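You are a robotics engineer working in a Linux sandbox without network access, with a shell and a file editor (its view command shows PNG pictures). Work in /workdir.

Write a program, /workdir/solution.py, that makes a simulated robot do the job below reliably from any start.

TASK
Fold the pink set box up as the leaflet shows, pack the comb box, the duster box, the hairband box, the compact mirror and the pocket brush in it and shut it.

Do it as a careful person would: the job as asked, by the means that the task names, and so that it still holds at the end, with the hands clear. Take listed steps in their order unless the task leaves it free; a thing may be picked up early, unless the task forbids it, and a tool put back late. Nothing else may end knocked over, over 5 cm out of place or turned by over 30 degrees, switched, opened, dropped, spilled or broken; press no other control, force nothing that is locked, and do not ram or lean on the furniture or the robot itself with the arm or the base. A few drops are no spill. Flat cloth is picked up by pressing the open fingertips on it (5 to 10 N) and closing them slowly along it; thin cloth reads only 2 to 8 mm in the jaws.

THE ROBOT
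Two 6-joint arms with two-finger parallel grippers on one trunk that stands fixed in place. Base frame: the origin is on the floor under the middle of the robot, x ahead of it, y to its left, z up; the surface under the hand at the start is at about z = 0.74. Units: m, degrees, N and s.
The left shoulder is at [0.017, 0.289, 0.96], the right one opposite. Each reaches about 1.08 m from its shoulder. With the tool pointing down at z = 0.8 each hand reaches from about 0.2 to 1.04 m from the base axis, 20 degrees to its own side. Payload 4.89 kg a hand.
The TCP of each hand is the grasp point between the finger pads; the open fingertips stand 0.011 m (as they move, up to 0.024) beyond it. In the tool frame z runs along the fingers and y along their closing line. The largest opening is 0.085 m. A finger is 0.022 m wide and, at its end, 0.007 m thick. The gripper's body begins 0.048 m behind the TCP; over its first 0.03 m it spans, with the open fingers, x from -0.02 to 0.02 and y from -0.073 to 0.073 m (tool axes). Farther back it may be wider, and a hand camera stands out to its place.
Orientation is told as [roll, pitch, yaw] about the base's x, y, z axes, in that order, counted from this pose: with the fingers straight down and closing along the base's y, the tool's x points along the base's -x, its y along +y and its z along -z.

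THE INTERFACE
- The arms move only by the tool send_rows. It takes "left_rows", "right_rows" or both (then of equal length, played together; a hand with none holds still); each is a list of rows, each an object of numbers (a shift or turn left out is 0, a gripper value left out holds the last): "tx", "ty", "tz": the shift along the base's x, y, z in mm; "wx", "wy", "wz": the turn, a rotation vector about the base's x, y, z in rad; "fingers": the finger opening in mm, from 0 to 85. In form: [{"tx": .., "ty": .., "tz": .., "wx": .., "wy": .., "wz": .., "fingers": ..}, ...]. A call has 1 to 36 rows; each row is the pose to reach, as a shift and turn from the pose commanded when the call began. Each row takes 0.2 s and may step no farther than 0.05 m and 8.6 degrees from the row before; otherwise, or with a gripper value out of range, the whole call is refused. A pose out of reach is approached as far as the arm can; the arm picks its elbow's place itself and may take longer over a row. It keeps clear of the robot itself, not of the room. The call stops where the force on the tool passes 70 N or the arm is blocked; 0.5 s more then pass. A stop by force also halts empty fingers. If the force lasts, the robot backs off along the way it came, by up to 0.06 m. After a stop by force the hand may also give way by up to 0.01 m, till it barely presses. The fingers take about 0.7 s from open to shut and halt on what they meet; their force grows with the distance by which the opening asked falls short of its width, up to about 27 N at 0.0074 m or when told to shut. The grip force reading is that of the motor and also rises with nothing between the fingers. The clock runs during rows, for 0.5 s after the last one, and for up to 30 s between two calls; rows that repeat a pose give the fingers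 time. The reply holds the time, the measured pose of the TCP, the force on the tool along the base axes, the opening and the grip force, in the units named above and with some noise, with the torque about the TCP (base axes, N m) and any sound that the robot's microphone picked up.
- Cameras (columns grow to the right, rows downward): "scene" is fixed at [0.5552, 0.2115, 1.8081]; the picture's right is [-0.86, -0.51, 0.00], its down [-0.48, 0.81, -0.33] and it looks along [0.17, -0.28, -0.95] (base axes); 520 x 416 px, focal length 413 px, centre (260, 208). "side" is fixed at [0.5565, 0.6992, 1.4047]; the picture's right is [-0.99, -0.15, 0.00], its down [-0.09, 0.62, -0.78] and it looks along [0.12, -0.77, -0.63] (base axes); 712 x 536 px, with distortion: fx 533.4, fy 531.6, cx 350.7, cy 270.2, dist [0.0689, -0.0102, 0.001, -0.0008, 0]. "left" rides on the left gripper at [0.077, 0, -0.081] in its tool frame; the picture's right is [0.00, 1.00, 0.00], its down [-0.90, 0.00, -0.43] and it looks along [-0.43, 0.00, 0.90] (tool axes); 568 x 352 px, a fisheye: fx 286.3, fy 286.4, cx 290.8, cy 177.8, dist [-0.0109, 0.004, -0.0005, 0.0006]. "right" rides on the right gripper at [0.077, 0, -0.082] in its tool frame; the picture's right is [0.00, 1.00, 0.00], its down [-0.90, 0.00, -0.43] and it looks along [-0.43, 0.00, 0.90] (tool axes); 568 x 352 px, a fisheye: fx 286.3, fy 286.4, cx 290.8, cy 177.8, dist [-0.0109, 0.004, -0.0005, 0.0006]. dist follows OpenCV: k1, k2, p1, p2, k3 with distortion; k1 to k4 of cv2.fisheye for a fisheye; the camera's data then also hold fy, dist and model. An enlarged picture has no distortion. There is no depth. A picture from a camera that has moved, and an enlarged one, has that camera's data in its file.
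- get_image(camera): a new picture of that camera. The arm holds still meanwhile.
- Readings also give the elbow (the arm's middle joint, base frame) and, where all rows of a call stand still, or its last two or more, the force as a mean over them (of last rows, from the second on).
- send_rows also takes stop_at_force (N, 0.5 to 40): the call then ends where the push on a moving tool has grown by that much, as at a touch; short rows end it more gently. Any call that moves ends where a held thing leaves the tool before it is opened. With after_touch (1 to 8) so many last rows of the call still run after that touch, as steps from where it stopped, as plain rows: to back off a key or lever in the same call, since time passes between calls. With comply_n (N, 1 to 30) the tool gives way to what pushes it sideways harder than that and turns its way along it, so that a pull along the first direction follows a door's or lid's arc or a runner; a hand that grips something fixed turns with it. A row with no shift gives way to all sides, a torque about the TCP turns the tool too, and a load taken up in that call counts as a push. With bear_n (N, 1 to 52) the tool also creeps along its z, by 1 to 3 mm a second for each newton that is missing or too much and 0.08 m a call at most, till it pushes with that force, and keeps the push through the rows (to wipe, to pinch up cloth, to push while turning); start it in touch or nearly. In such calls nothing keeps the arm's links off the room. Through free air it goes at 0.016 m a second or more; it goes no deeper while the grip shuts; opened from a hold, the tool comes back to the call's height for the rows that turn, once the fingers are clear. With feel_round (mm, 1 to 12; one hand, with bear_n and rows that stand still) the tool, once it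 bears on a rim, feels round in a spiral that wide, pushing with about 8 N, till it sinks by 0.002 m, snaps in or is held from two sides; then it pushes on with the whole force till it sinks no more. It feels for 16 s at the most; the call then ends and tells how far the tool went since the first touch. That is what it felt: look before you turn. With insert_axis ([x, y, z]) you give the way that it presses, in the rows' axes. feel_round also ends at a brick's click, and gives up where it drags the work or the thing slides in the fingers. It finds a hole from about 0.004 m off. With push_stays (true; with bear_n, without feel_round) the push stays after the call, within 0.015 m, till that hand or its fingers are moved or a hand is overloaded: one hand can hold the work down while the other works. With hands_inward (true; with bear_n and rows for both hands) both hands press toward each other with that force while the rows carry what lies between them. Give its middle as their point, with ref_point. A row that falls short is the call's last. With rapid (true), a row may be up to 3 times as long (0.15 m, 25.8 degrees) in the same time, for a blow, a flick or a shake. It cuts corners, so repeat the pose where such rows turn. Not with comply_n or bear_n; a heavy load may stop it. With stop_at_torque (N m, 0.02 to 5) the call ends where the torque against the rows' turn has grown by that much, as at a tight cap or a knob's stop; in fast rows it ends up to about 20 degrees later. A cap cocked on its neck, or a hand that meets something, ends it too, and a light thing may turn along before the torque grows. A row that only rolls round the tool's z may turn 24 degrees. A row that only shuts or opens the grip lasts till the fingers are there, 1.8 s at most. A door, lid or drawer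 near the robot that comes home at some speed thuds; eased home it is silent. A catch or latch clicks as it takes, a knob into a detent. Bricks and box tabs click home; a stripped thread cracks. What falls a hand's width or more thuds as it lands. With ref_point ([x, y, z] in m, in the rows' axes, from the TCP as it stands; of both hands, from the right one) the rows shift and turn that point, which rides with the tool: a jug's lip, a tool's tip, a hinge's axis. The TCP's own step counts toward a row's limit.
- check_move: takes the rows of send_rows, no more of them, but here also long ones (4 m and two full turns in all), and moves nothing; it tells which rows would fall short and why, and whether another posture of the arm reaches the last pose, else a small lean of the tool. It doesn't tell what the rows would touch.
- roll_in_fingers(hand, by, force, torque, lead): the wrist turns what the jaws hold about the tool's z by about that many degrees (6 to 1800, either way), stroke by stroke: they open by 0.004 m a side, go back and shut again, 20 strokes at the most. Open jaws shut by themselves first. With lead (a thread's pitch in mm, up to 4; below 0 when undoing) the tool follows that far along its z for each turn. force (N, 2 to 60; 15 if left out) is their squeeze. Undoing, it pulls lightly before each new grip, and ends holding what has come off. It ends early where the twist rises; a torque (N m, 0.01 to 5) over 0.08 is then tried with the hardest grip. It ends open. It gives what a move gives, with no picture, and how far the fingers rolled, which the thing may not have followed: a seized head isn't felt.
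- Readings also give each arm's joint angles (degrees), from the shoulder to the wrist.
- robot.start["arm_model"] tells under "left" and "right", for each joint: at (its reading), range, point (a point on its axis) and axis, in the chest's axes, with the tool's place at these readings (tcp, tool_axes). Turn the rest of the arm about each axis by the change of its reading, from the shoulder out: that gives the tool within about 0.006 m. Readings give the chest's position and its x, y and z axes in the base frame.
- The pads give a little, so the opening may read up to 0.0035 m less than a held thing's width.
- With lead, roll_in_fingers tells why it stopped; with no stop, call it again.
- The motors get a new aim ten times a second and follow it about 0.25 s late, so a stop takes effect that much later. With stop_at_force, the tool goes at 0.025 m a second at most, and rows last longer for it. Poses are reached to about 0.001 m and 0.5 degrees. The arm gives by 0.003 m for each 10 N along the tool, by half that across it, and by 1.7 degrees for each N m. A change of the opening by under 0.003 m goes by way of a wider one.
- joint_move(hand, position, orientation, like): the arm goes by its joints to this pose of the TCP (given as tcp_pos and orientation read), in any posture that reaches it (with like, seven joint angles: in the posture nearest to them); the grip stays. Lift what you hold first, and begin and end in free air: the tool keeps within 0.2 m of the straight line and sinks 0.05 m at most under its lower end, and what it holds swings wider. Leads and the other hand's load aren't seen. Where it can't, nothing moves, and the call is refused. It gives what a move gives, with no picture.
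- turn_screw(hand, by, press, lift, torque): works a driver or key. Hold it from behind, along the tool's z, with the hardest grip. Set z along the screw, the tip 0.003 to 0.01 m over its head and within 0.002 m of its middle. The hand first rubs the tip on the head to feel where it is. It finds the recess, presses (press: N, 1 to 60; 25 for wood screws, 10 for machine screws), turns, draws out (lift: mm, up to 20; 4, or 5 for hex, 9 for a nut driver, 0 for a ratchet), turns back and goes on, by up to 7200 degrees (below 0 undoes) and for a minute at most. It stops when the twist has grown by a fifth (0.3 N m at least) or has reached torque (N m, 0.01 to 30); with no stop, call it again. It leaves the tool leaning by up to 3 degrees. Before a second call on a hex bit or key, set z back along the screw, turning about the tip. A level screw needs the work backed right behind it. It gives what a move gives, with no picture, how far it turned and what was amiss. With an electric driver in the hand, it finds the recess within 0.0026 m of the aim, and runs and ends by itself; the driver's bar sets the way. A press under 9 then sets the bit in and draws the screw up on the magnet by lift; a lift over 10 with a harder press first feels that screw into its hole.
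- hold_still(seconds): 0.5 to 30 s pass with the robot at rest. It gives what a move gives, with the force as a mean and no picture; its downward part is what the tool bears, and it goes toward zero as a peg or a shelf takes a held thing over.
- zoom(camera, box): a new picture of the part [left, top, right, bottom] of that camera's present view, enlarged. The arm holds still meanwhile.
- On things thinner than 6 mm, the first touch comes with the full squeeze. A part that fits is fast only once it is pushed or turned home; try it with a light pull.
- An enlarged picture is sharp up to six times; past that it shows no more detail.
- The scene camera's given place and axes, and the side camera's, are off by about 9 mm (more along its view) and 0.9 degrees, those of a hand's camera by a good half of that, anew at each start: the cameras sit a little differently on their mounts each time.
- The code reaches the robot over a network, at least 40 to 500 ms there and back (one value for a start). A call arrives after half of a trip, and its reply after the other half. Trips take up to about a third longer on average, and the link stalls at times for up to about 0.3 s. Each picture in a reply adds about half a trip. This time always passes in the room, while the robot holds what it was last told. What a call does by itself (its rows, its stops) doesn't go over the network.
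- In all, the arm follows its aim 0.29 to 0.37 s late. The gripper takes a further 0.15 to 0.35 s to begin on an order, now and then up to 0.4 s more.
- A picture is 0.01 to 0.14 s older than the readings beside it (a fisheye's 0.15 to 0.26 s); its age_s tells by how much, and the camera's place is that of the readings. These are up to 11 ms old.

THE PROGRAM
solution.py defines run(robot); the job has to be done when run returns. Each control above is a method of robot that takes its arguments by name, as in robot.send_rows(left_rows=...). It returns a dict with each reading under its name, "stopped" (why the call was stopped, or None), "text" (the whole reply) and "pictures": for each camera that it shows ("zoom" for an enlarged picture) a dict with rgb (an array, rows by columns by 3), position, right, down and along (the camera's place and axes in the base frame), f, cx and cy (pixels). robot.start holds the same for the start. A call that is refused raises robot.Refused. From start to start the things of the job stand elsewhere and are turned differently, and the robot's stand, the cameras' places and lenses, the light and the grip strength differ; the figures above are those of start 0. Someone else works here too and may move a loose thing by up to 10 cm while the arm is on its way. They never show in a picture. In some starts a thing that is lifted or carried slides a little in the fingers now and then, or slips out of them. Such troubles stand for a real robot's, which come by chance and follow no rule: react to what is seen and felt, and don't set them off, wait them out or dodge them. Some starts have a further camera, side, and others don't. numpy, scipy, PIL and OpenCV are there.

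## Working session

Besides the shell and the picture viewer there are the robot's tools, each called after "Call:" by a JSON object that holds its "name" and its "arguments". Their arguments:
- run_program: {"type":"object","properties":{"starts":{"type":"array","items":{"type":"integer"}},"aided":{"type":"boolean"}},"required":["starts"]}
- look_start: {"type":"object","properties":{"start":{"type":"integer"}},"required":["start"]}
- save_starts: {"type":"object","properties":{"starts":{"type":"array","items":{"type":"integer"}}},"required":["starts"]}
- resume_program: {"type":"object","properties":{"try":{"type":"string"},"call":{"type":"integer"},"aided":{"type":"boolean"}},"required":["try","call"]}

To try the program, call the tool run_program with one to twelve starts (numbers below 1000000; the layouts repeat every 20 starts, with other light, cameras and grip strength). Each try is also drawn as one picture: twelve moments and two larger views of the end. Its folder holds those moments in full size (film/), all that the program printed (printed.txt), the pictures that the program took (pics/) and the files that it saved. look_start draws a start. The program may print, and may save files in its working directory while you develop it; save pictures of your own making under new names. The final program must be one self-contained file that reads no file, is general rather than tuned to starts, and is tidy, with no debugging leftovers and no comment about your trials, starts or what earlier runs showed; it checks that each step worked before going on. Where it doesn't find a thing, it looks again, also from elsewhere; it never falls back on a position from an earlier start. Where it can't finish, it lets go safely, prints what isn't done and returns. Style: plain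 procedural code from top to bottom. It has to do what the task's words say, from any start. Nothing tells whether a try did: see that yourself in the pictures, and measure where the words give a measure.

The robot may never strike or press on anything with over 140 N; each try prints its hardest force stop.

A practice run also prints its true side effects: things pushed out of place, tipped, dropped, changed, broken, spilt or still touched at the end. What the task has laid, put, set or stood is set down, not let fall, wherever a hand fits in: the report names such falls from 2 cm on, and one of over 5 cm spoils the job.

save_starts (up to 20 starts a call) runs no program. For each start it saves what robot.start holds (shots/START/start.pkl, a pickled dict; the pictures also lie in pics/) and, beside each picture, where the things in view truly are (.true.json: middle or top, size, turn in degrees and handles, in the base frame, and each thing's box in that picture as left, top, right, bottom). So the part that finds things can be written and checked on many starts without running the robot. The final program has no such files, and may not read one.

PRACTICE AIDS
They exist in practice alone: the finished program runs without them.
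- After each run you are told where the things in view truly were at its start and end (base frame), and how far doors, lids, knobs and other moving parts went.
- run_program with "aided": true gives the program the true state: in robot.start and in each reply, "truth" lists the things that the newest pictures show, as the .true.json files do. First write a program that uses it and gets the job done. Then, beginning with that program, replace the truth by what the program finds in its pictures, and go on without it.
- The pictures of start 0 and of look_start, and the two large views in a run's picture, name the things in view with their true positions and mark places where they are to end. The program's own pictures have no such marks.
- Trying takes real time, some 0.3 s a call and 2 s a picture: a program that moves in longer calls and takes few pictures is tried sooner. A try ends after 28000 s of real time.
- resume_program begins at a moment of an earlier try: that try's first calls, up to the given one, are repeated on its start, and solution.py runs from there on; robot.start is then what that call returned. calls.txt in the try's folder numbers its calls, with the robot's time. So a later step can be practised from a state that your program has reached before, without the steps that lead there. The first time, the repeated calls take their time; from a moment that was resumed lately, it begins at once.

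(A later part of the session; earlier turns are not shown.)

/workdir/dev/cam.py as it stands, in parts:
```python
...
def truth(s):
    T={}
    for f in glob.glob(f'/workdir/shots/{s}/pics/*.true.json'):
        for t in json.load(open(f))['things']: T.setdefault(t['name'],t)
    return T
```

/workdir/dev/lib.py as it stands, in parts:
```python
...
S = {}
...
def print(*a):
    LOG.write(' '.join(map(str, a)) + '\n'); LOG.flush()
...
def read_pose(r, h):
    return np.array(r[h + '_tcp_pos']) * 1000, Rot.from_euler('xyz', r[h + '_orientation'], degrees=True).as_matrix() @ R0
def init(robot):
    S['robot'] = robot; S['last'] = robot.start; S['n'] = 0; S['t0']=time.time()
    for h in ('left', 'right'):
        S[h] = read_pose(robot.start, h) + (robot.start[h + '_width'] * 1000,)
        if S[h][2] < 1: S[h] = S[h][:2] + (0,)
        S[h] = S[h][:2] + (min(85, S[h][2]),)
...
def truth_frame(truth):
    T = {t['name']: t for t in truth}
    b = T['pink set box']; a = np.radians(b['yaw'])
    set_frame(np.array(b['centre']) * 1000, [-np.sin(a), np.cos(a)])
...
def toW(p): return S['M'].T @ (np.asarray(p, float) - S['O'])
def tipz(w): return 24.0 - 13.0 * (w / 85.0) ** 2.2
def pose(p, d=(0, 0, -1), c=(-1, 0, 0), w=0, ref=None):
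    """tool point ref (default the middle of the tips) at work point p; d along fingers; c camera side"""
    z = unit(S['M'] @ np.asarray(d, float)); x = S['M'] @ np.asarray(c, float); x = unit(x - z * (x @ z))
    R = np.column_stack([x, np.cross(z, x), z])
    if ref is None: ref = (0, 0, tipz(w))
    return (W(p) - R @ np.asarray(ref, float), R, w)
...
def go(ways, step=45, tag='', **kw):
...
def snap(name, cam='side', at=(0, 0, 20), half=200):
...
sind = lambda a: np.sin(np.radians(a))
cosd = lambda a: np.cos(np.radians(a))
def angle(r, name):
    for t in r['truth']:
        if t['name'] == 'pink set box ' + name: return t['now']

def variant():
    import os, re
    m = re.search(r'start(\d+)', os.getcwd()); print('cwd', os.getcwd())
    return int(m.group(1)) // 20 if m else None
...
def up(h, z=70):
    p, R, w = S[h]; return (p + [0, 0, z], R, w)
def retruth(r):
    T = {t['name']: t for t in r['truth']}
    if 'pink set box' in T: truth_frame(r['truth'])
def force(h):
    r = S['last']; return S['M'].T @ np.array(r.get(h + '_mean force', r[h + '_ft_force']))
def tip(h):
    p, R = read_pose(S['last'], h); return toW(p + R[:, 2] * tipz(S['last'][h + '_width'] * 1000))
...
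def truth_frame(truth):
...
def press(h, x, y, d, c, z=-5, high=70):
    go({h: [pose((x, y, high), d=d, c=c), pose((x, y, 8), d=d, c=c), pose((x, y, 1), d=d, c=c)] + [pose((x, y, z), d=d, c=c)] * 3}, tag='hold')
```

View /workdir/start0/pics/000_scene.png

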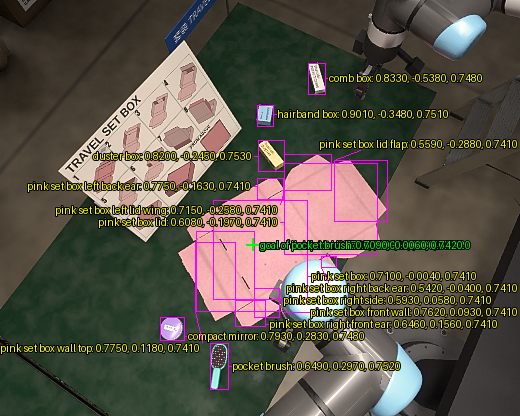

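```bash
cd /workdir && cat runs/010_start14/log.txt | cut -c1-170 | head -80; cat dev/cam.py; cat dev/mk.sh; cat dev/sheet.py; ls dev
```

```text
[1] t=4.0 rt=6  l err=[-0.3 -0.7 -0.1] 0.2deg w=0.0 r err=[-0.8 -0.1 -2. ] 0.3deg w=0.2 Fl=[-0.2  0.5 -1. ] Fr=[-0.3 -0.2  0.1]
[2] t=6.3 rt=11 hold r err=[0.2 1.1 8.4] 0.1deg w=0.2 Fl=[ 0.  0. -0.] Fr=[-4.1  3.2 20. ]
[3] t=9.1 rt=18 a l err=[ 1.8 -0.2  3. ] 0.2deg w=0.0 Fl=[4.1 0.  4.3] Fr=[-3.7  2.8 20.4]
[4] t=10.6 rt=21 a k=-1 l err=[ 1.6 -0.1  2.8] 0.3deg w=0.0 Fl=[ 3.8 -0.2  4.2] Fr=[-3.6  2.8 20.2]
      inside -2.7 z -0.2 F [ 3.8 -0.2  4.2] lean 0.3 w 0.0
[5] t=12.1 rt=24 a k=1 l err=[0.8 0.2 3.1] 0.3deg w=0.0 Fl=[ 3.4 -0.7  4. ] Fr=[-3.7  3.1 20.4]
      inside 0.0 z 0.1 F [ 3.4 -0.7  4. ] lean 0.3 w 0.0
[6] t=13.7 rt=27 a k=2.5 l err=[1.1 0.1 2.8] 0.3deg w=0.0 Fl=[ 3.2 -0.1  3.6] Fr=[-3.5  2.6 20.2]
      inside 1.3 z -0.2 F [ 3.2 -0.1  3.6] lean 0.2 w 0.0
[7] t=15.2 rt=31 a k=4 l err=[0.8 0.4 4.1] 0.4deg w=0.0 Fl=[ 3.6 -0.3  6.4] Fr=[-3.5  2.6 20.3]
      inside 3.0 z 1.1 F [ 3.6 -0.3  6.4] lean 0.3 w 0.0
[8] t=16.7 rt=34 a k=5.5 l err=[1.  0.3 4.1] 0.4deg w=0.0 Fl=[ 4.2 -0.4  6.6] Fr=[-3.4  2.9 20. ]
      inside 4.4 z 1.1 F [ 4.2 -0.4  6.6] lean 0.3 w 0.0
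[9] t=18.3 rt=38 a k=7 l err=[1.8 0.5 4.3] 0.5deg w=0.0 Fl=[ 4.2 -0.6  7.7] Fr=[-3.3  2.7 20.5]
      inside 5.0 z 1.3 F [ 4.2 -0.6  7.7] lean 0.4 w 0.0
[10] t=20.0 rt=43 a lift l err=[-0.1  0.2  0.1] 0.2deg w=0.0 Fl=[ 0.2 -0.3  0.2] Fr=[-3.3  2.5 20.4]
[11] t=21.3 rt=46  l err=[-1.   1.2 -0.7] 0.2deg w=0.0 Fl=[ 0.2 -0.8  0. ] Fr=[-2.6  2.8 20.8]
[12] snap res
    truth: box=[0. 0. 1.] yaw=171.0 tilt=0 
[13] t=24.3 rt=57 b l err=[ 1.8 -0.5  6.6] 0.5deg w=0.0 Fl=[ 3.6 -0.3 11.5] Fr=[-2.8  2.7 20. ]
[14] t=25.9 rt=60 b k=-1 l err=[ 4.1 -0.4  6.9] 0.9deg w=0.0 Fl=[ 9.8 -1.8 11. ] Fr=[-3.3  2.3 20.1]
      inside -5.4 z -0.1 F [ 9.8 -1.8 11. ] lean 0.9 w 0.0
[15] t=27.4 rt=63 b k=1 l err=[ 3.2 -0.1  6.9] 0.8deg w=0.0 Fl=[ 9.7 -0.4 10.5] Fr=[-3.3  2.2 20.1]
      inside -2.5 z -0.1 F [ 9.7 -0.4 10.5] lean 0.8 w 0.0
[16] t=29.0 rt=66 b k=2.5 l err=[ 2.8 -0.   6.7] 0.7deg w=0.0 Fl=[7.8 0.1 9.3] Fr=[-3.   2.5 20.1]
      inside -0.5 z -0.3 F [7.8 0.1 9.3] lean 0.7 w 0.0
[17] t=30.5 rt=69 b k=4 l err=[2.6 0.  6.8] 0.6deg w=0.0 Fl=[ 7.4 -0.5  8.2] Fr=[-2.9  2.2 20.3]
      inside 1.1 z -0.2 F [ 7.4 -0.5  8.2] lean 0.6 w 0.0
[18] t=32.0 rt=73 b k=5.5 l err=[ 2.4 -0.1  7.4] 0.6deg w=0.0 Fl=[ 7.  -0.1 11.1] Fr=[-3.   2.1 19.8]
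      inside 2.8 z 0.4 F [ 7.  -0.1 11.1] lean 0.6 w 0.0
[19] t=33.6 rt=76 b k=7 l err=[2.6 0.1 8. ] 0.7deg w=0.0 Fl=[ 6.6 -0.6 10.8] Fr=[-2.9  2.3 19.9]
      inside 4.1 z 1.0 F [ 6.6 -0.6 10.8] lean 0.7 w 0.0
[20] t=35.3 rt=80 b lift l err=[-0.1  0.7 -0.6] 0.1deg w=0.0 Fl=[-0.3  0.2  0. ] Fr=[-3.1  2.2 20.1]
[21] t=36.6 rt=83  l err=[ 0.3 -0.  -0.5] 0.1deg w=0.0 Fl=[-0.4  0.1  0.4] Fr=[-3.2  3.1 20.2]
[22] snap res
    truth: box=[-0. -1.  1.] yaw=171.0 tilt=0 
[23] t=39.8 rt=92 c l err=[2.  0.3 5.9] 1.2deg w=85.5 Fl=[ 2.1 -1.4  8.7] Fr=[-2.5  2.  19.8]
[24] t=41.3 rt=95 c k=-1 l err=[2.5 0.3 6. ] 1.3deg w=85.5 Fl=[6.9 0.1 7.9] Fr=[-2.9  2.1 20.3]
      inside -3.8 z 0.8 F [6.9 0.1 7.9] lean -1.2 w 0.0855
[25] t=42.9 rt=98 c k=1 l err=[ 2.9 -0.1  5.9] 1.3deg w=85.5 Fl=[6.6 1.2 8. ] Fr=[-2.7  1.8 20. ]
      inside -2.1 z 0.7 F [6.6 1.2 8. ] lean -1.2 w 0.0855
[26] t=44.6 rt=101 c k=2.5 l err=[ 3.1 -0.   5.7] 1.3deg w=85.5 Fl=[ 6.5 -0.6  7.8] Fr=[-3.1  2.6 20.5]
      inside -0.8 z 0.5 F [ 6.5 -0.6  7.8] lean -1.2 w 0.0855
[27] t=46.1 rt=103 c k=4 l err=[ 3.4 -0.1  5.9] 1.3deg w=85.5 Fl=[ 7.1 -0.5  7.8] Fr=[-3.4  2.8 21.2]
      inside 0.3 z 0.7 F [ 7.1 -0.5  7.8] lean -1.2 w 0.0855
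[28] t=47.7 rt=105 c k=5.5 l err=[2.8 0.2 6.9] 1.6deg w=85.5 Fl=[ 6.6 -0.2  9.7] Fr=[-3.5  3.1 21.3]
      inside 2.3 z 1.7 F [ 6.6 -0.2  9.7] lean -0.9 w 0.0855
[29] t=49.2 rt=107 c k=7 l err=[2.9 0.1 6.9] 1.6deg w=85.5 Fl=[ 6.9 -0.2 10.4] Fr=[-3.4  3.  21.2]
      inside 3.7 z 1.7 F [ 6.9 -0.2 10.4] lean -0.9 w 0.0855
[30] t=50.9 rt=109 c lift l err=[0.1 0.9 0.1] 0.2deg w=85.1 Fl=[-0.1 -0.1  0.3] Fr=[-3.6  2.8 21.2]
[31] t=52.2 rt=111  l err=[-0.6  1.4  1. ] 0.2deg w=85.1 Fl=[ 0.6 -0.1 -0.9] Fr=[-3.6  3.  21.7]
[32] snap res
    truth: box=[-0. -0.  1.] yaw=171.0 tilt=0 
[33] t=55.3 rt=116 d l err=[ 1.6 -0.1  5. ] 0.6deg w=0.0 Fl=[ 4.8 -0.3  8.5] Fr=[-3.2  2.5 21.3]
[34] t=56.8 rt=117 d k=-1 l err=[2.5 0.1 5.1] 0.9deg w=0.0 Fl=[ 6.8 -1.5  8. ] Fr=[-3.   2.8 21.1]
      inside -3.9 z -0.1 F [ 6.8 -1.5  8. ] lean -1.2 w 0.0
[35] t=58.3 rt=119 d k=1 l err=[2.2 0.2 5.1] 0.7deg w=0.0 Fl=[ 5.6 -0.5  6.3] Fr=[-3.   2.6 21.2]
      inside -1.5 z -0.1 F [ 5.6 -0.5  6.3] lean -1.3 w 0.0
[36] t=59.9 rt=121 d k=2.5 l err=[2.  0.5 5.1] 0.7deg w=0.0 Fl=[ 6.1 -0.8  6.7] Fr=[-2.9  2.5 21.2]
      inside 0.2 z -0.1 F [ 6.1 -0.8  6.7] lean -1.3 w 0.0
[37] t=61.4 rt=123 d k=4 l err=[2.2 0.4 5.1] 0.7deg w=0.0 Fl=[7.2 1.  7. ] Fr=[-3.1  2.2 21.2]
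      inside 1.5 z -0.1 F [7.2 1.  7. ] lean -1.3 w 0.0
[38] t=62.9 rt=126 d k=5.5 l err=[1.7 0.2 5.8] 0.6deg w=0.0 Fl=[ 5.1 -0.1  8.9] Fr=[-2.6  2.5 20.9]
      inside 3.6 z 0.6 F [ 5.1 -0.1  8.9] lean -1.4 w 0.0
[39] t=64.4 rt=128 d k=7 l err=[2.6 0.3 6. ] 0.5deg w=0.0 Fl=[5.  0.1 8.7] Fr=[-2.8  2.7 21. ]
      inside 4.2 z 0.8 F [5.  0.1 8.7] lean -1.5 w 0.0
[40] t=66.1 rt=130 d lift l err=[-0.4  0.5  0.2] 0.2deg w=0.0 Fl=[-0.3 -0.1  0.1] Fr=[-3.   2.5 21.1]
[41] t=67.6 rt=131  l err=[-0.   0.1  0.3] 0.2deg w=0.0 Fl=[ 0.4 -0.1 -0.1] Fr=[-3.9  2.7 21.7]
[42] snap res
    truth: box=[ 1. -0.  1.] yaw=171.0 tilt=0 
import numpy as np, cv2, pickle, json, glob
def rays(cam, uv):
    uv=np.asarray(uv,float).reshape(-1,1,2)
    K=np.array([[cam['f'],0,cam['cx']],[0,cam.get('fy',cam['f']),cam['cy']],[0,0,1.]])
    if cam.get('model')=='fisheye': n=cv2.fisheye.undistortPoints(uv,K,np.array(cam['dist'],float))
    elif 'dist' in cam: n=cv2.undistortPoints(uv,K,np.array(cam['dist'],float))
    else: n=cv2.undistortPoints(uv,K,np.zeros(5))
    n=n.reshape(-1,2)
    d=n[:,:1]*np.array(cam['right'])+n[:,1:]*np.array(cam['down'])+np.array(cam['along'])
    return d/np.linalg.norm(d,axis=1,keepdims=True)
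def tri(cams,uvs):
    A=np.zeros((3,3));b=np.zeros(3)
    for c,uv in zip(cams,uvs):
        d=rays(c,uv)[0];P=np.eye(3)-np.outer(d,d);A+=P;b+=P@np.array(c['position'])
    return np.linalg.solve(A,b)
def load(s): return pickle.load(open(f'/workdir/shots/{s}/start.pkl','rb'))
def truth(s):
    T={}
    for f in glob.glob(f'/workdir/shots/{s}/pics/*.true.json'):
        for t in json.load(open(f))['things']: T.setdefault(t['name'],t)
    return T
#!/bin/bash
cd /workdir; cat dev/lib.py dev/$1.py > solution.py; python3 -m py_compile solution.py
import sys, glob, numpy as np
from PIL import Image, ImageDraw
import os
d=sys.argv[1] if len(sys.argv)>1 and sys.argv[1]!='-' else sorted(glob.glob('/workdir/runs/*'))[-1]
if not os.path.isdir(d): d=glob.glob(f'/workdir/runs/{d}*')[0]
fs=sorted(glob.glob(d+'/s[0-9]*.png'))
if len(sys.argv)>2 and sys.argv[2]!='-': fs=[f for f in fs if any(k in os.path.basename(f) for k in sys.argv[2].split(','))]
cols=int(sys.argv[3]) if len(sys.argv)>3 else 3
w=int(sys.argv[4]) if len(sys.argv)>4 else 500; h=int(w*0.76)
out=Image.new('RGB',(cols*w,((len(fs)+cols-1)//cols)*h))
for i,f in enumerate(fs):
    im=Image.open(f).convert('RGB'); k=min(w/im.width,h/im.height); im=im.resize((int(im.width*k),int(im.height*k)),Image.LANCZOS)
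    ImageDraw.Draw(im).text((4,4),os.path.basename(f),fill=(255,255,0)); out.paste(im,((i%cols)*w,(i//cols)*h))
out.save('/workdir/dev/a.png'); print(d,len(fs))
a.png
b.png
cam.py
e1.py
e2.py
e3.py
e4.py
e5.py
e6.py
e7.py
geom.py
lib.py
mk.sh
rect.py
sheet.py
survey.py
```

```bash
cd /workdir && cat dev/survey.py | head -40; python3 - <<'E'
import sys; sys.path.insert(0,'dev')
from cam import *
for s in range(20):
    T=truth(s); b=T['pink set box']; a=np.radians(b['yaw']); c=np.array(b['centre'][:2])*1000
    Y=np.array([-np.sin(a),np.cos(a)]); X=np.array([Y[1],-Y[0]]); X*=np.sign(X[0])
    o=f"{s:2d} c={c.round()} yaw={b['yaw']:.0f} "
    for n in T:
        if not n.startswith(('pink','goal')):
            p=np.array(T[n]['centre'][:2])*1000-c; o+=f"{n[:5]}({p@X:.0f},{p@Y:.0f}) "
    print(o)
print([n for n in T])
E
```

```text
import pickle, json, glob, numpy as np
from PIL import Image
ims=[]
for s in range(20):
    d=pickle.load(open(f'shots/{s}/start.pkl','rb'))
    T={}
    for f in glob.glob(f'shots/{s}/pics/*.true.json'):
        for t in json.load(open(f))['things']: T.setdefault(t['name'],t)
    print(s, list(d['pictures'].keys()), d['left_tcp_pos'], d['right_tcp_pos'], d['chest position'])
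    for n in ['pink set box','pink set box inside','comb box','duster box','hairband box','compact mirror','pocket brush']:
        t=T.get(n)
        if t: print('    ',n,t.get('centre',t.get('top')),t['size'],t['yaw'])
        else: print('    ',n,None)
    ims.append(d['pictures']['scene']['rgb'])
for k in range(2):
    rows=[np.hstack(ims[k*10+i*4:k*10+i*4+4]) for i in range(2)]
Image.fromarray(np.vstack([np.hstack(ims[i*4:i*4+4]) for i in range(3)])).save('dev/a.png')
Image.fromarray(np.vstack([np.hstack(ims[12+i*4:12+i*4+4]) for i in range(2)])).save('dev/b.png')
 0 c=[710.  -4.] yaw=152 comb (359,414) duste(210,161) hairb(330,214) compa(-61,-292) pocke(-195,-237) 
 1 c=[612. -14.] yaw=177 comb (-74,461) duste(229,155) hairb(-44,361) compa(-95,-417) pocke(81,-368) 
 2 c=[545. -58.] yaw=171 comb (-41,257) duste(119,295) hairb(232,406) compa(-105,-298) pocke(139,-417) 
 3 c=[669. -48.] yaw=-8 comb (213,-249) duste(-54,-402) hairb(60,-299) compa(-168,471) pocke(19,521) 
 4 c=[ 636. -210.] yaw=10 comb (-31,-352) duste(57,-261) hairb(-106,-258) compa(153,539) pocke(81,451) 
 5 c=[ 707. -225.] yaw=23 comb (-237,-197) duste(37,-347) hairb(-84,-350) compa(206,383) pocke(111,464) 
 6 c=[652.  89.] yaw=150 comb (473,412) duste(423,299) hairb(153,384) compa(-158,-193) pocke(-20,-281) 
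 7 c=[619. -36.] yaw=-159 comb (-116,515) duste(-243,252) hairb(-133,295) compa(112,-419) pocke(214,-233) 
 8 c=[571. -67.] yaw=163 comb (325,287) duste(108,417) hairb(46,312) compa(-133,-310) pocke(65,-371) 
 9 c=[782. 119.] yaw=167 comb (352,392) duste(236,275) hairb(-62,446) compa(-234,-270) pocke(-92,-315) 
10 c=[ 690. -173.] yaw=14 comb (90,-380) duste(24,-267) hairb(-155,-269) compa(109,458) pocke(309,487) 
11 c=[679. 159.] yaw=162 comb (200,485) duste(-24,486) hairb(240,331) compa(-193,-236) pocke(-77,-304) 
12 c=[742.  52.] yaw=167 comb (264,549) duste(266,387) hairb(137,426) compa(-168,-199) pocke(-62,-353) 
13 c=[645.  51.] yaw=155 comb (161,442) duste(237,198) hairb(289,297) compa(-189,-181) pocke(138,-383) 
14 c=[641. -34.] yaw=171 comb (-12,416) duste(352,271) hairb(336,396) compa(-93,-246) pocke(31,-363) 
15 c=[581.  11.] yaw=144 comb (399,231) duste(317,144) hairb(224,238) compa(-223,-299) pocke(18,-402) 
16 c=[634. -65.] yaw=-175 comb (56,475) duste(-17,360) hairb(-104,498) compa(-117,-255) pocke(90,-307) 
17 c=[ 723. -200.] yaw=14 comb (179,-255) duste(-142,-310) hairb(-222,-235) compa(1,429) pocke(116,418) 
18 c=[688. -38.] yaw=151 comb (345,314) duste(241,171) hairb(186,370) compa(-309,-294) pocke(-188,-377) 
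19 c=[637.  -7.] yaw=161 comb (-43,349) duste(306,200) hairb(169,340) compa(-139,-334) pocke(68,-408) 
['pink set box', 'comb box', 'pink set box inside', 'duster box', 'hairband box', 'compact mirror', 'pocket brush', 'pink set box inner wall', 'pink set box lid', 'pink set box wall top', 'pink set box left lid wing', 'pink set box lid flap', 'pink set box front wall', 'pink set box right front ear', 'pink set box back wall', 'pink set box left back ear']
```

```bash
cd /workdir && cat > dev/e8.py <<'E'
def rotz(v, a): return Rot.from_euler('z', a, degrees=True).apply(v)
def catch_pose(hinge, n, th, r, dz, lean, yaw, c, opened):
    """contact edge/corner at radius r; yaw turns the finger about the vertical"""
    n = np.array(n, float); upv = np.array([0, 0, 1.0]); m = rotz(n, yaw)
    d = -upv * cosd(lean) + m * sind(lean); back = m * cosd(lean) + upv * sind(lean)
    p = np.array(hinge, float) + n * (r * cosd(th) + 9 * abs(sind(yaw))) + upv * (r * sind(th) + dz)
    return pose(p + (back * 6.5 if not opened else -back * 42.5), d=d, c=rotz(c, yaw), w=85 if opened else 0)
EDGES = {'far': ((106, -40, 0), (1, 0, 0), 52.3, 'left side', (0, -1, 0)), 'near': ((-106, -40, 0), (-1, 0, 0), 52.3, 'right side', (0, -1, 0)),
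         'farear': ((124, -82.3, 0), (0, -1, 0), 58.7, 'left front ear', (1, 0, 0)), 'nearear': ((-124, -82.3, 0), (0, -1, 0), 58.7, 'right front ear', (1, 0, 0)),
         'inner': ((0, -141.3, 0), (0, -1, 0), 51.7, 'inner wall', (1, 0, 0))}
def attempt(h, edge, dz=-3, lean=0, yaw=0, pre=4.5, opened=0, stepwise=False, hover=None, soft=None):
    hinge, n, L, name, c = EDGES[edge]
    E = lambda th, r, z=0: catch_pose(hinge, n, th, r, z, lean, yaw, c, opened)
    print('=== attempt', edge, dict(dz=dz, lean=lean, yaw=yaw, pre=pre, opened=opened, hover=hover, soft=soft))
    def where():
        p, R = read_pose(S['last'], h); e = toW(p + R[:, 2] * tipz(S[h][2]))
        return L - ((e - hinge) @ np.array(n) + (42.5 if opened else -6.5)), e[2]
    go({h: [up(h, max(0, 60 - tip(h)[2])), E(0, L + 6, 60), E(0, L + 6, 10)] + [E(0, L + 6, 1)] * 3 + [E(0, L + 4, dz)] * 3})
    print('      inside %.1f z %.1f' % where())
    if hover is not None:
        dz = hover
        for i in range(3):
            go({h: [E(0, L + 3, dz)] * 3}); z = where()[1]; print('      inside %.1f z %.1f' % where()); dz += hover - z
    if stepwise:
        for k in np.arange(-1, pre + .1, 1):
            go({h: [E(0, L - k, dz)] * 3}, tag=f'k={k}'); print('      inside %.1f z %.1f' % where(), np.round(force(h), 1))
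    elif soft:
        go({h: [E(0, L - 4, dz)]}, step=1.0, tag='soft', stop_at_force=soft); print('      inside %.1f z %.1f' % where(), np.round(force(h), 1))
    else:
        go({h: [E(0, L - pre, dz)] * 2}, tag='pre'); print('      inside %.1f z %.1f' % where(), np.round(force(h), 1))
    go({h: [E(t, L - pre - 1, -1) for t in [15, 30, 30, 30]]}, tag='lift')
    r = snap('lift', 'side'); a = angle(r, name) or 0
    go({h: [E(20, L + 15), E(0, L + 15, 50)]})
    retruth(snap('res', 'side'))
    print('=== RESULT', edge, a)
    return a > 5
def run(robot):
    init(robot); truth_frame(robot.start['truth']); v = variant()
    F, B = S['F'], S['B']
    dB, cB = (0, -0.2, -1), (0, 1, 0); cF = (0, -1, 0)
    go({F: [pose((120, -40, 70), c=cF)], B: [pose((0, 65, 70), d=dB, c=cB)]})
    press(B, 0, 65, dB, cB)
    if v == 0:
        attempt(F, 'near', stepwise=True, pre=5); attempt(F, 'farear', stepwise=True, pre=5); attempt(F, 'inner', stepwise=True, pre=5)
    if v == 1:
        attempt(F, 'far', hover=0.3, stepwise=True, pre=3) or attempt(F, 'far', hover=0.2, pre=1.5) or attempt(F, 'far', hover=0.2, soft=2, pre=1.5)
    if v == 2:
        attempt(F, 'far', yaw=10) or attempt(F, 'far', yaw=-25) or attempt(F, 'far', yaw=45) or attempt(F, 'far', yaw=-10, opened=1, lean=-2.5) or attempt(F, 'far', yaw=30, opened=1, lean=-2.5)
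    if v == 3:
        attempt(F, 'far', lean=4) or attempt(F, 'far', lean=10) or attempt(F, 'far', lean=-6, opened=1) or attempt(F, 'far', lean=-12, opened=1) or attempt(F, 'far', lean=-5)
    if v == 4:
        attempt(F, 'farear'); attempt(F, 'nearear'); attempt(F, 'near'); attempt(F, 'far'); attempt(F, 'inner')
    if v == 5:
        attempt(F, 'far', dz=-1.5, pre=1.5) or attempt(F, 'far', dz=-1.5, pre=2.5) or attempt(F, 'far', dz=-3, pre=2.2) or attempt(F, 'far', dz=-12, pre=7)  or attempt(F, 'far', dz=-3, pre=9)
E
dev/mk.sh e8
```

```text
(no output)
```

Call:
{"name": "run_program", "arguments": {"starts": [11,31,51,71,91,111], "aided": true}}

```text
start 11: the program ran to its end; ended at 56 s after 38 calls; force stops 0; side effects: travel box is still touched; picture: runs/011_start11/film.png
truly, at the start (base frame, m): pink set box middle [0.679, 0.159, 0.741], turned 162.0 degrees; comb box middle [0.719, -0.364, 0.748], turned 169.0 degrees; pink set box inside top [0.679, 0.158, 0.742], turned 162.0 degrees; duster box middle [0.506, -0.296, 0.753], turned 103.0 degrees; hairband box middle [0.805, -0.23, 0.751], turned -42.0 degrees; compact mirror middle [0.568, 0.443, 0.748], turned 58.0 degrees; pocket brush middle [0.7, 0.472, 0.752], turned -32.0 degrees; pink set box inner wall middle [0.732, 0.318, 0.741], turned to -0.0 degrees (shut 90.0, open 0.0); pink set box wall top middle [0.723, 0.291, 0.741], turned to -0.0 degrees (shut 90.0, open 0.0); pink set box right front ear middle [0.59, 0.307, 0.741], turned to -0.0 degrees (shut 90.0, open 0.0); pink set box lid flap middle [0.578, -0.145, 0.741], turned to 0.0 degrees (shut 90.0, open 0.0); pink set box front wall middle [0.714, 0.264, 0.741], turned to -0.0 degrees (shut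 90.0, open 0.0); pink set box lid middle [0.61, -0.047, 0.741], turned to 0.0 degrees (shut 90.0, open 0.0); pink set box right lid wing middle [0.492, -0.012, 0.741], turned to 0.0 degrees (shut 90.0, open 0.0); pink set box left front ear middle [0.84, 0.223, 0.741], turned to -0.0 degrees (shut 90.0, open 0.0); pink set box left lid wing middle [0.726, -0.09, 0.741], turned to 0.0 degrees (shut 90.0, open 0.0)
truly, at the end (base frame, m): pink set box middle [0.681, 0.16, 0.741], turned 161.0 degrees; comb box middle [0.719, -0.364, 0.748], turned 169.0 degrees; pink set box inside top [0.68, 0.158, 0.742], turned 161.0 degrees; duster box middle [0.506, -0.296, 0.753], turned 103.0 degrees; hairband box middle [0.805, -0.23, 0.751], turned -42.0 degrees; compact mirror middle [0.568, 0.443, 0.748], turned 58.0 degrees; pocket brush middle [0.7, 0.472, 0.752], turned -32.0 degrees; pink set box back wall middle [0.645, 0.055, 0.741], turned to 0.1 degrees (shut 90.0, open 0.0); pink set box left back ear middle [0.77, 0.013, 0.741], turned to 0.1 degrees (shut 90.0, open 0.0); pink set box right back ear middle [0.521, 0.098, 0.744], turned to 0.1 degrees (shut 90.0, open 0.0); pink set box left side middle [0.806, 0.117, 0.741], turned to 0.1 degrees (shut 90.0, open 0.0); pink set box lid middle [0.61, -0.046, 0.741], turned to -0.1 degrees (shut 90.0, open 0.0); pink set box right side middle [0.556, 0.202, 0.744], turned to 7.7 degrees (shut 90.0, open 0.0); pink set box front wall middle [0.717, 0.264, 0.741], turned to -0.0 degrees (shut 90.0, open 0.0); pink set box left lid wing middle [0.726, -0.09, 0.741], turned to -0.0 degrees (shut 90.0, open 0.0); pink set box wall top middle [0.726, 0.291, 0.741], turned to -0.0 degrees (shut 90.0, open 0.0)
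truly, parts that move: pink set box inner wall turns from 90 (shut) to 0 (open) degrees: -0 at the start, -0 to -0 on the way, -0 at the end; pink set box wall top turns from 90 (shut) to 0 (open) degrees: -0 at the start, -0 to -0 on the way, -0 at the end; pink set box right front ear turns from 90 (shut) to 0 (open) degrees: -0 at the start, -0 to -0 on the way, -0 at the end; pink set box lid flap turns from 90 (shut) to 0 (open) degrees: 0 at the start, 0 to 0 on the way, 0 at the end; pink set box front wall turns from 90 (shut) to 0 (open) degrees: -0 at the start, -0 to -0 on the way, -0 at the end; pink set box lid turns from 90 (shut) to 0 (open) degrees: 0 at the start, -0.1 to 0 on the way, -0.1 at the end; pink set box right lid wing turns from 90 (shut) to 0 (open) degrees: 0 at the start, 0 to 0 on the way, 0 at the end; pink set box left front ear turns from 90 (shut) to 0 (open) degrees: -0 at the start, -0 to -0 on the way, -0 at the end

start 31: the program ran to its end; ended at 51 s after 33 calls; force stops 0; side effects: travel box is still touched; picture: runs/011_start31/film.png
truly, at the start (base frame, m): pink set box middle [0.679, 0.159, 0.741], turned 162.0 degrees; comb box middle [0.719, -0.364, 0.748], turned 169.0 degrees; pink set box inside top [0.679, 0.158, 0.742], turned 162.0 degrees; duster box middle [0.506, -0.296, 0.753], turned 103.0 degrees; hairband box middle [0.805, -0.23, 0.751], turned -42.0 degrees; compact mirror middle [0.568, 0.443, 0.748], turned 58.0 degrees; pocket brush middle [0.7, 0.472, 0.752], turned -32.0 degrees; pink set box lid flap middle [0.578, -0.145, 0.741], turned to 0.0 degrees (shut 90.0, open 0.0); pink set box inner wall middle [0.732, 0.318, 0.741], turned to -0.0 degrees (shut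 90.0, open 0.0); pink set box left lid wing middle [0.726, -0.09, 0.741], turned to 0.0 degrees (shut 90.0, open 0.0); pink set box wall top middle [0.723, 0.291, 0.741], turned to -0.0 degrees (shut 90.0, open 0.0); pink set box lid middle [0.61, -0.047, 0.741], turned to 0.0 degrees (shut 90.0, open 0.0); pink set box front wall middle [0.714, 0.264, 0.741], turned to -0.0 degrees (shut 90.0, open 0.0); pink set box right front ear middle [0.59, 0.307, 0.741], turned to -0.0 degrees (shut 90.0, open 0.0); pink set box right side middle [0.554, 0.201, 0.741], turned to 0.0 degrees (shut 90.0, open 0.0); pink set box right lid wing middle [0.492, -0.012, 0.741], turned to 0.0 degrees (shut 90.0, open 0.0)
truly, at the end (base frame, m): pink set box middle [0.68, 0.159, 0.741], turned 162.0 degrees; comb box middle [0.719, -0.364, 0.748], turned 169.0 degrees; pink set box inside top [0.679, 0.158, 0.742], turned 162.0 degrees; duster box middle [0.506, -0.296, 0.753], turned 103.0 degrees; hairband box middle [0.805, -0.23, 0.751], turned -42.0 degrees; compact mirror middle [0.568, 0.443, 0.748], turned 58.0 degrees; pocket brush middle [0.7, 0.472, 0.752], turned -32.0 degrees; pink set box back wall middle [0.645, 0.054, 0.741], turned to 0.0 degrees (shut 90.0, open 0.0); pink set box left side middle [0.805, 0.117, 0.741], turned to 0.0 degrees (shut 90.0, open 0.0); pink set box left front ear middle [0.84, 0.223, 0.741], turned to 0.0 degrees (shut 90.0, open 0.0); pink set box right back ear middle [0.52, 0.096, 0.741], turned to 0.1 degrees (shut 90.0, open 0.0); pink set box left back ear middle [0.77, 0.013, 0.741], turned to 0.1 degrees (shut 90.0, open 0.0); pink set box lid middle [0.611, -0.047, 0.741], turned to -0.0 degrees (shut 90.0, open 0.0); pink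 set box right side middle [0.554, 0.201, 0.741], turned to 0.1 degrees (shut 90.0, open 0.0); pink set box front wall middle [0.715, 0.264, 0.741], turned to 0.0 degrees (shut 90.0, open 0.0); pink set box right lid wing middle [0.493, -0.012, 0.741], turned to -0.0 degrees (shut 90.0, open 0.0)
truly, parts that move: pink set box lid flap turns from 90 (shut) to 0 (open) degrees: 0 at the start, 0 to 0 on the way, 0 at the end; pink set box inner wall turns from 90 (shut) to 0 (open) degrees: -0 at the start, -0 to -0 on the way, -0 at the end; pink set box left lid wing turns from 90 (shut) to 0 (open) degrees: 0 at the start, 0 to 0 on the way, 0 at the end; pink set box wall top turns from 90 (shut) to 0 (open) degrees: -0 at the start, -0 to -0 on the way, -0 at the end; pink set box lid turns from 90 (shut) to 0 (open) degrees: 0 at the start, -0.1 to 0 on the way, -0 at the end; pink set box front wall turns from 90 (shut) to 0 (open) degrees: -0 at the start, -0 to -0 on the way, 0 at the end; pink set box right front ear turns from 90 (shut) to 0 (open) degrees: -0 at the start, -0 to -0 on the way, -0 at the end; pink set box right side turns from 90 (shut) to 0 (open) degrees: 0 at the start, 0 to 0.1 on the way, 0.1 at the end

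start 51: the program ran to its end; ended at 48 s after 32 calls; force stops 0; side effects: travel box is still touched; picture: runs/011_start51/film.png
truly, at the start (base frame, m): pink set box middle [0.679, 0.159, 0.741], turned 162.0 degrees; comb box middle [0.719, -0.364, 0.748], turned 169.0 degrees; pink set box inside top [0.679, 0.158, 0.742], turned 162.0 degrees; duster box middle [0.506, -0.296, 0.753], turned 103.0 degrees; hairband box middle [0.805, -0.23, 0.751], turned -42.0 degrees; compact mirror middle [0.568, 0.443, 0.748], turned 58.0 degrees; pocket brush middle [0.7, 0.472, 0.752], turned -32.0 degrees; pink set box right front ear middle [0.59, 0.307, 0.741], turned to -0.0 degrees (shut 90.0, open 0.0); pink set box inner wall middle [0.732, 0.318, 0.741], turned to -0.0 degrees (shut 90.0, open 0.0); pink set box wall top middle [0.723, 0.291, 0.741], turned to -0.0 degrees (shut 90.0, open 0.0); pink set box front wall middle [0.714, 0.264, 0.741], turned to -0.0 degrees (shut 90.0, open 0.0); pink set box lid flap middle [0.578, -0.145, 0.741], turned to 0.0 degrees (shut 90.0, open 0.0); pink set box right side middle [0.554, 0.201, 0.741], turned to 0.0 degrees (shut 90.0, open 0.0); pink set box left lid wing middle [0.726, -0.09, 0.741], turned to 0.0 degrees (shut 90.0, open 0.0); pink set box lid middle [0.61, -0.047, 0.741], turned to 0.0 degrees (shut 90.0, open 0.0); pink set box left front ear middle [0.84, 0.223, 0.741], turned to -0.0 degrees (shut 90.0, open 0.0)
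truly, at the end (base frame, m): pink set box middle [0.68, 0.159, 0.741], turned 162.0 degrees; comb box middle [0.719, -0.364, 0.748], turned 169.0 degrees; pink set box inside top [0.679, 0.158, 0.742], turned 162.0 degrees; duster box middle [0.506, -0.296, 0.753], turned 103.0 degrees; hairband box middle [0.805, -0.23, 0.751], turned -42.0 degrees; compact mirror middle [0.568, 0.443, 0.748], turned 58.0 degrees; pocket brush middle [0.7, 0.472, 0.752], turned -32.0 degrees; pink set box back wall middle [0.644, 0.054, 0.741], turned to 0.1 degrees (shut 90.0, open 0.0); pink set box left front ear middle [0.84, 0.223, 0.741], turned to 0.0 degrees (shut 90.0, open 0.0); pink set box left side middle [0.805, 0.118, 0.741], turned to 0.1 degrees (shut 90.0, open 0.0); pink set box left back ear middle [0.77, 0.013, 0.741], turned to 0.2 degrees (shut 90.0, open 0.0); pink set box right back ear middle [0.52, 0.097, 0.741], turned to 0.1 degrees (shut 90.0, open 0.0); pink set box lid middle [0.611, -0.047, 0.741], turned to -0.1 degrees (shut 90.0, open 0.0); pink set box right side middle [0.554, 0.201, 0.741], turned to 0.1 degrees (shut 90.0, open 0.0); pink set box front wall middle [0.715, 0.264, 0.741], turned to -0.0 degrees (shut 90.0, open 0.0); pink set box wall top middle [0.724, 0.291, 0.741], turned to -0.0 degrees (shut 90.0, open 0.0)
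truly, parts that move: pink set box right front ear turns from 90 (shut) to 0 (open) degrees: -0 at the start, -0 to -0 on the way, -0 at the end; pink set box inner wall turns from 90 (shut) to 0 (open) degrees: -0 at the start, -0 to -0 on the way, -0 at the end; pink set box wall top turns from 90 (shut) to 0 (open) degrees: -0 at the start, -0 to -0 on the way, -0 at the end; pink set box front wall turns from 90 (shut) to 0 (open) degrees: -0 at the start, -0 to -0 on the way, -0 at the end; pink set box lid flap turns from 90 (shut) to 0 (open) degrees: 0 at the start, 0 to 0 on the way, 0 at the end; pink set box right side turns from 90 (shut) to 0 (open) degrees: 0 at the start, 0 to 0.1 on the way, 0.1 at the end; pink set box left lid wing turns from 90 (shut) to 0 (open) degrees: 0 at the start, 0 to 0 on the way, 0 at the end; pink set box lid turns from 90 (shut) to 0 (open) degrees: 0 at the start, -0.1 to 0 on the way, -0.1 at the end

start 71: the program ran to its end; ended at 46 s after 32 calls; force stops 0; side effects: travel box is still touched; picture: runs/011_start71/film.png
truly, at the start (base frame, m): pink set box middle [0.679, 0.159, 0.741], turned 162.0 degrees; comb box middle [0.719, -0.364, 0.748], turned 169.0 degrees; pink set box inside top [0.679, 0.158, 0.742], turned 162.0 degrees; duster box middle [0.506, -0.296, 0.753], turned 103.0 degrees; hairband box middle [0.805, -0.23, 0.751], turned -42.0 degrees; compact mirror middle [0.568, 0.443, 0.748], turned 58.0 degrees; pocket brush middle [0.7, 0.472, 0.752], turned -32.0 degrees; pink set box lid flap middle [0.578, -0.145, 0.741], turned to 0.0 degrees (shut 90.0, open 0.0); pink set box left lid wing middle [0.726, -0.09, 0.741], turned to 0.0 degrees (shut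 90.0, open 0.0); pink set box lid middle [0.61, -0.047, 0.741], turned to 0.0 degrees (shut 90.0, open 0.0); pink set box right front ear middle [0.59, 0.307, 0.741], turned to -0.0 degrees (shut 90.0, open 0.0); pink set box wall top middle [0.723, 0.291, 0.741], turned to -0.0 degrees (shut 90.0, open 0.0); pink set box inner wall middle [0.732, 0.318, 0.741], turned to -0.0 degrees (shut 90.0, open 0.0); pink set box front wall middle [0.714, 0.264, 0.741], turned to -0.0 degrees (shut 90.0, open 0.0); pink set box right side middle [0.554, 0.201, 0.741], turned to 0.0 degrees (shut 90.0, open 0.0); pink set box left back ear middle [0.769, 0.013, 0.741], turned to 0.0 degrees (shut 90.0, open 0.0)
truly, at the end (base frame, m): pink set box middle [0.68, 0.159, 0.741], turned 162.0 degrees; comb box middle [0.719, -0.364, 0.748], turned 169.0 degrees; pink set box inside top [0.679, 0.158, 0.742], turned 162.0 degrees; duster box middle [0.506, -0.296, 0.753], turned 103.0 degrees; hairband box middle [0.805, -0.23, 0.751], turned -42.0 degrees; compact mirror middle [0.568, 0.443, 0.748], turned 58.0 degrees; pocket brush middle [0.7, 0.472, 0.752], turned -32.0 degrees; pink set box back wall middle [0.645, 0.054, 0.741], turned to 0.1 degrees (shut 90.0, open 0.0); pink set box left side middle [0.805, 0.118, 0.741], turned to 0.1 degrees (shut 90.0, open 0.0); pink set box left front ear middle [0.84, 0.224, 0.741], turned to 0.0 degrees (shut 90.0, open 0.0); pink set box left back ear middle [0.77, 0.013, 0.741], turned to 0.2 degrees (shut 90.0, open 0.0); pink set box right back ear middle [0.52, 0.097, 0.741], turned to 0.1 degrees (shut 90.0, open 0.0); pink set box right side middle [0.555, 0.201, 0.741], turned to 0.1 degrees (shut 90.0, open 0.0); pink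 set box lid middle [0.611, -0.047, 0.741], turned to -0.1 degrees (shut 90.0, open 0.0); pink set box front wall middle [0.715, 0.265, 0.741], turned to -0.0 degrees (shut 90.0, open 0.0); pink set box left lid wing middle [0.727, -0.09, 0.741], turned to -0.0 degrees (shut 90.0, open 0.0)
truly, parts that move: pink set box lid flap turns from 90 (shut) to 0 (open) degrees: 0 at the start, 0 to 0 on the way, 0 at the end; pink set box left lid wing turns from 90 (shut) to 0 (open) degrees: 0 at the start, 0 to 0 on the way, -0 at the end; pink set box lid turns from 90 (shut) to 0 (open) degrees: 0 at the start, -0.1 to 0 on the way, -0.1 at the end; pink set box right front ear turns from 90 (shut) to 0 (open) degrees: -0 at the start, -0 to -0 on the way, -0 at the end; pink set box wall top turns from 90 (shut) to 0 (open) degrees: -0 at the start, -0 to -0 on the way, -0 at the end; pink set box inner wall turns from 90 (shut) to 0 (open) degrees: -0 at the start, -0 to -0 on the way, -0 at the end; pink set box front wall turns from 90 (shut) to 0 (open) degrees: -0 at the start, -0 to -0 on the way, -0 at the end; pink set box right side turns from 90 (shut) to 0 (open) degrees: 0 at the start, 0 to 0.1 on the way, 0.1 at the end

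start 91: the program ran to its end; ended at 51 s after 32 calls; force stops 0; side effects: travel box is still touched; picture: runs/011_start91/film.png
truly, at the start (base frame, m): pink set box middle [0.679, 0.159, 0.741], turned 162.0 degrees; comb box middle [0.719, -0.364, 0.748], turned 169.0 degrees; pink set box inside top [0.679, 0.158, 0.742], turned 162.0 degrees; duster box middle [0.506, -0.296, 0.753], turned 103.0 degrees; hairband box middle [0.805, -0.23, 0.751], turned -42.0 degrees; compact mirror middle [0.568, 0.443, 0.748], turned 58.0 degrees; pocket brush middle [0.7, 0.472, 0.752], turned -32.0 degrees; pink set box lid flap middle [0.578, -0.145, 0.741], turned to 0.0 degrees (shut 90.0, open 0.0); pink set box lid middle [0.61, -0.047, 0.741], turned to 0.0 degrees (shut 90.0, open 0.0); pink set box right front ear middle [0.59, 0.307, 0.741], turned to -0.0 degrees (shut 90.0, open 0.0); pink set box left lid wing middle [0.726, -0.09, 0.741], turned to 0.0 degrees (shut 90.0, open 0.0); pink set box right side middle [0.554, 0.201, 0.741], turned to 0.0 degrees (shut 90.0, open 0.0); pink set box front wall middle [0.714, 0.264, 0.741], turned to -0.0 degrees (shut 90.0, open 0.0); pink set box wall top middle [0.723, 0.291, 0.741], turned to -0.0 degrees (shut 90.0, open 0.0); pink set box right lid wing middle [0.492, -0.012, 0.741], turned to 0.0 degrees (shut 90.0, open 0.0); pink set box inner wall middle [0.732, 0.318, 0.741], turned to -0.0 degrees (shut 90.0, open 0.0)
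truly, at the end (base frame, m): pink set box middle [0.68, 0.16, 0.741], turned 162.0 degrees; comb box middle [0.719, -0.364, 0.748], turned 169.0 degrees; pink set box inside top [0.68, 0.158, 0.742], turned 162.0 degrees; duster box middle [0.506, -0.296, 0.753], turned 103.0 degrees; hairband box middle [0.805, -0.23, 0.751], turned -42.0 degrees; compact mirror middle [0.568, 0.443, 0.748], turned 58.0 degrees; pocket brush middle [0.7, 0.472, 0.752], turned -32.0 degrees; pink set box back wall middle [0.645, 0.055, 0.741], turned to 0.1 degrees (shut 90.0, open 0.0); pink set box right back ear middle [0.52, 0.097, 0.741], turned to 0.1 degrees (shut 90.0, open 0.0); pink set box left back ear middle [0.77, 0.014, 0.741], turned to 0.1 degrees (shut 90.0, open 0.0); pink set box right side middle [0.555, 0.201, 0.741], turned to 0.1 degrees (shut 90.0, open 0.0); pink set box lid middle [0.611, -0.047, 0.741], turned to -0.1 degrees (shut 90.0, open 0.0); pink set box left side middle [0.805, 0.118, 0.741], turned to 0.1 degrees (shut 90.0, open 0.0); pink set box front wall middle [0.715, 0.265, 0.741], turned to -0.0 degrees (shut 90.0, open 0.0); pink set box right lid wing middle [0.493, -0.012, 0.741], turned to -0.0 degrees (shut 90.0, open 0.0); pink set box left lid wing middle [0.727, -0.089, 0.741], turned to -0.0 degrees (shut 90.0, open 0.0)
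truly, parts that move: pink set box lid flap turns from 90 (shut) to 0 (open) degrees: 0 at the start, 0 to 0 on the way, 0 at the end; pink set box lid turns from 90 (shut) to 0 (open) degrees: 0 at the start, -0.1 to 0 on the way, -0.1 at the end; pink set box right front ear turns from 90 (shut) to 0 (open) degrees: -0 at the start, -0 to -0 on the way, -0 at the end; pink set box left lid wing turns from 90 (shut) to 0 (open) degrees: 0 at the start, 0 to 0 on the way, -0 at the end; pink set box right side turns from 90 (shut) to 0 (open) degrees: 0 at the start, 0 to 0.1 on the way, 0.1 at the end; pink set box front wall turns from 90 (shut) to 0 (open) degrees: -0 at the start, -0 to -0 on the way, -0 at the end; pink set box wall top turns from 90 (shut) to 0 (open) degrees: -0 at the start, -0 to -0 on the way, -0 at the end; pink set box right lid wing turns from 90 (shut) to 0 (open) degrees: 0 at the start, 0 to 0 on the way, -0 at the end

start 111: the program ran to its end; ended at 44 s after 32 calls; force stops 0; side effects: travel box is still touched; picture: runs/011_start111/film.png
truly, at the start (base frame, m): pink set box middle [0.679, 0.159, 0.741], turned 162.0 degrees; comb box middle [0.719, -0.364, 0.748], turned 169.0 degrees; pink set box inside top [0.679, 0.158, 0.742], turned 162.0 degrees; duster box middle [0.506, -0.296, 0.753], turned 103.0 degrees; hairband box middle [0.805, -0.23, 0.751], turned -42.0 degrees; compact mirror middle [0.568, 0.443, 0.748], turned 58.0 degrees; pocket brush middle [0.7, 0.472, 0.752], turned -32.0 degrees; pink set box front wall middle [0.714, 0.264, 0.741], turned to -0.0 degrees (shut 90.0, open 0.0); pink set box wall top middle [0.723, 0.291, 0.741], turned to -0.0 degrees (shut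 90.0, open 0.0); pink set box inner wall middle [0.732, 0.318, 0.741], turned to -0.0 degrees (shut 90.0, open 0.0); pink set box right front ear middle [0.59, 0.307, 0.741], turned to -0.0 degrees (shut 90.0, open 0.0); pink set box right side middle [0.554, 0.201, 0.741], turned to 0.0 degrees (shut 90.0, open 0.0); pink set box left front ear middle [0.84, 0.223, 0.741], turned to -0.0 degrees (shut 90.0, open 0.0); pink set box left side middle [0.805, 0.117, 0.741], turned to 0.0 degrees (shut 90.0, open 0.0); pink set box back wall middle [0.644, 0.054, 0.741], turned to -0.0 degrees (shut 90.0, open 0.0); pink set box right back ear middle [0.52, 0.096, 0.741], turned to 0.0 degrees (shut 90.0, open 0.0)
truly, at the end (base frame, m): pink set box middle [0.68, 0.159, 0.741], turned 162.0 degrees; comb box middle [0.719, -0.364, 0.748], turned 169.0 degrees; pink set box inside top [0.679, 0.158, 0.742], turned 162.0 degrees; duster box middle [0.506, -0.296, 0.753], turned 103.0 degrees; hairband box middle [0.805, -0.23, 0.751], turned -42.0 degrees; compact mirror middle [0.568, 0.443, 0.748], turned 58.0 degrees; pocket brush middle [0.7, 0.472, 0.752], turned -32.0 degrees; pink set box back wall middle [0.645, 0.054, 0.741], turned to 0.1 degrees (shut 90.0, open 0.0); pink set box left side middle [0.805, 0.118, 0.741], turned to 0.1 degrees (shut 90.0, open 0.0); pink set box left front ear middle [0.84, 0.224, 0.741], turned to 0.1 degrees (shut 90.0, open 0.0); pink set box right back ear middle [0.52, 0.097, 0.741], turned to 0.1 degrees (shut 90.0, open 0.0); pink set box left back ear middle [0.77, 0.013, 0.741], turned to 0.2 degrees (shut 90.0, open 0.0); pink set box lid middle [0.611, -0.047, 0.741], turned to -0.1 degrees (shut 90.0, open 0.0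); pink set box right side middle [0.554, 0.201, 0.741], turned to 0.1 degrees (shut 90.0, open 0.0); pink set box front wall middle [0.715, 0.265, 0.741], turned to -0.0 degrees (shut 90.0, open 0.0); pink set box right lid wing middle [0.493, -0.012, 0.741], turned to 0.0 degrees (shut 90.0, open 0.0)
truly, parts that move: pink set box front wall turns from 90 (shut) to 0 (open) degrees: -0 at the start, -0 to -0 on the way, -0 at the end; pink set box wall top turns from 90 (shut) to 0 (open) degrees: -0 at the start, -0 to -0 on the way, -0 at the end; pink set box inner wall turns from 90 (shut) to 0 (open) degrees: -0 at the start, -0 to -0 on the way, -0 at the end; pink set box right front ear turns from 90 (shut) to 0 (open) degrees: -0 at the start, -0 to -0 on the way, -0 at the end; pink set box right side turns from 90 (shut) to 0 (open) degrees: 0 at the start, 0 to 0.1 on the way, 0.1 at the end; pink set box left front ear turns from 90 (shut) to 0 (open) degrees: -0 at the start, -0 to 0.1 on the way, 0.1 at the end; pink set box left side turns from 90 (shut) to 0 (open) degrees: 0 at the start, 0 to 0.1 on the way, 0.1 at the end; pink set box back wall turns from 90 (shut) to 0 (open) degrees: -0 at the start, -0 to 0.1 on the way, 0.1 at the end
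```

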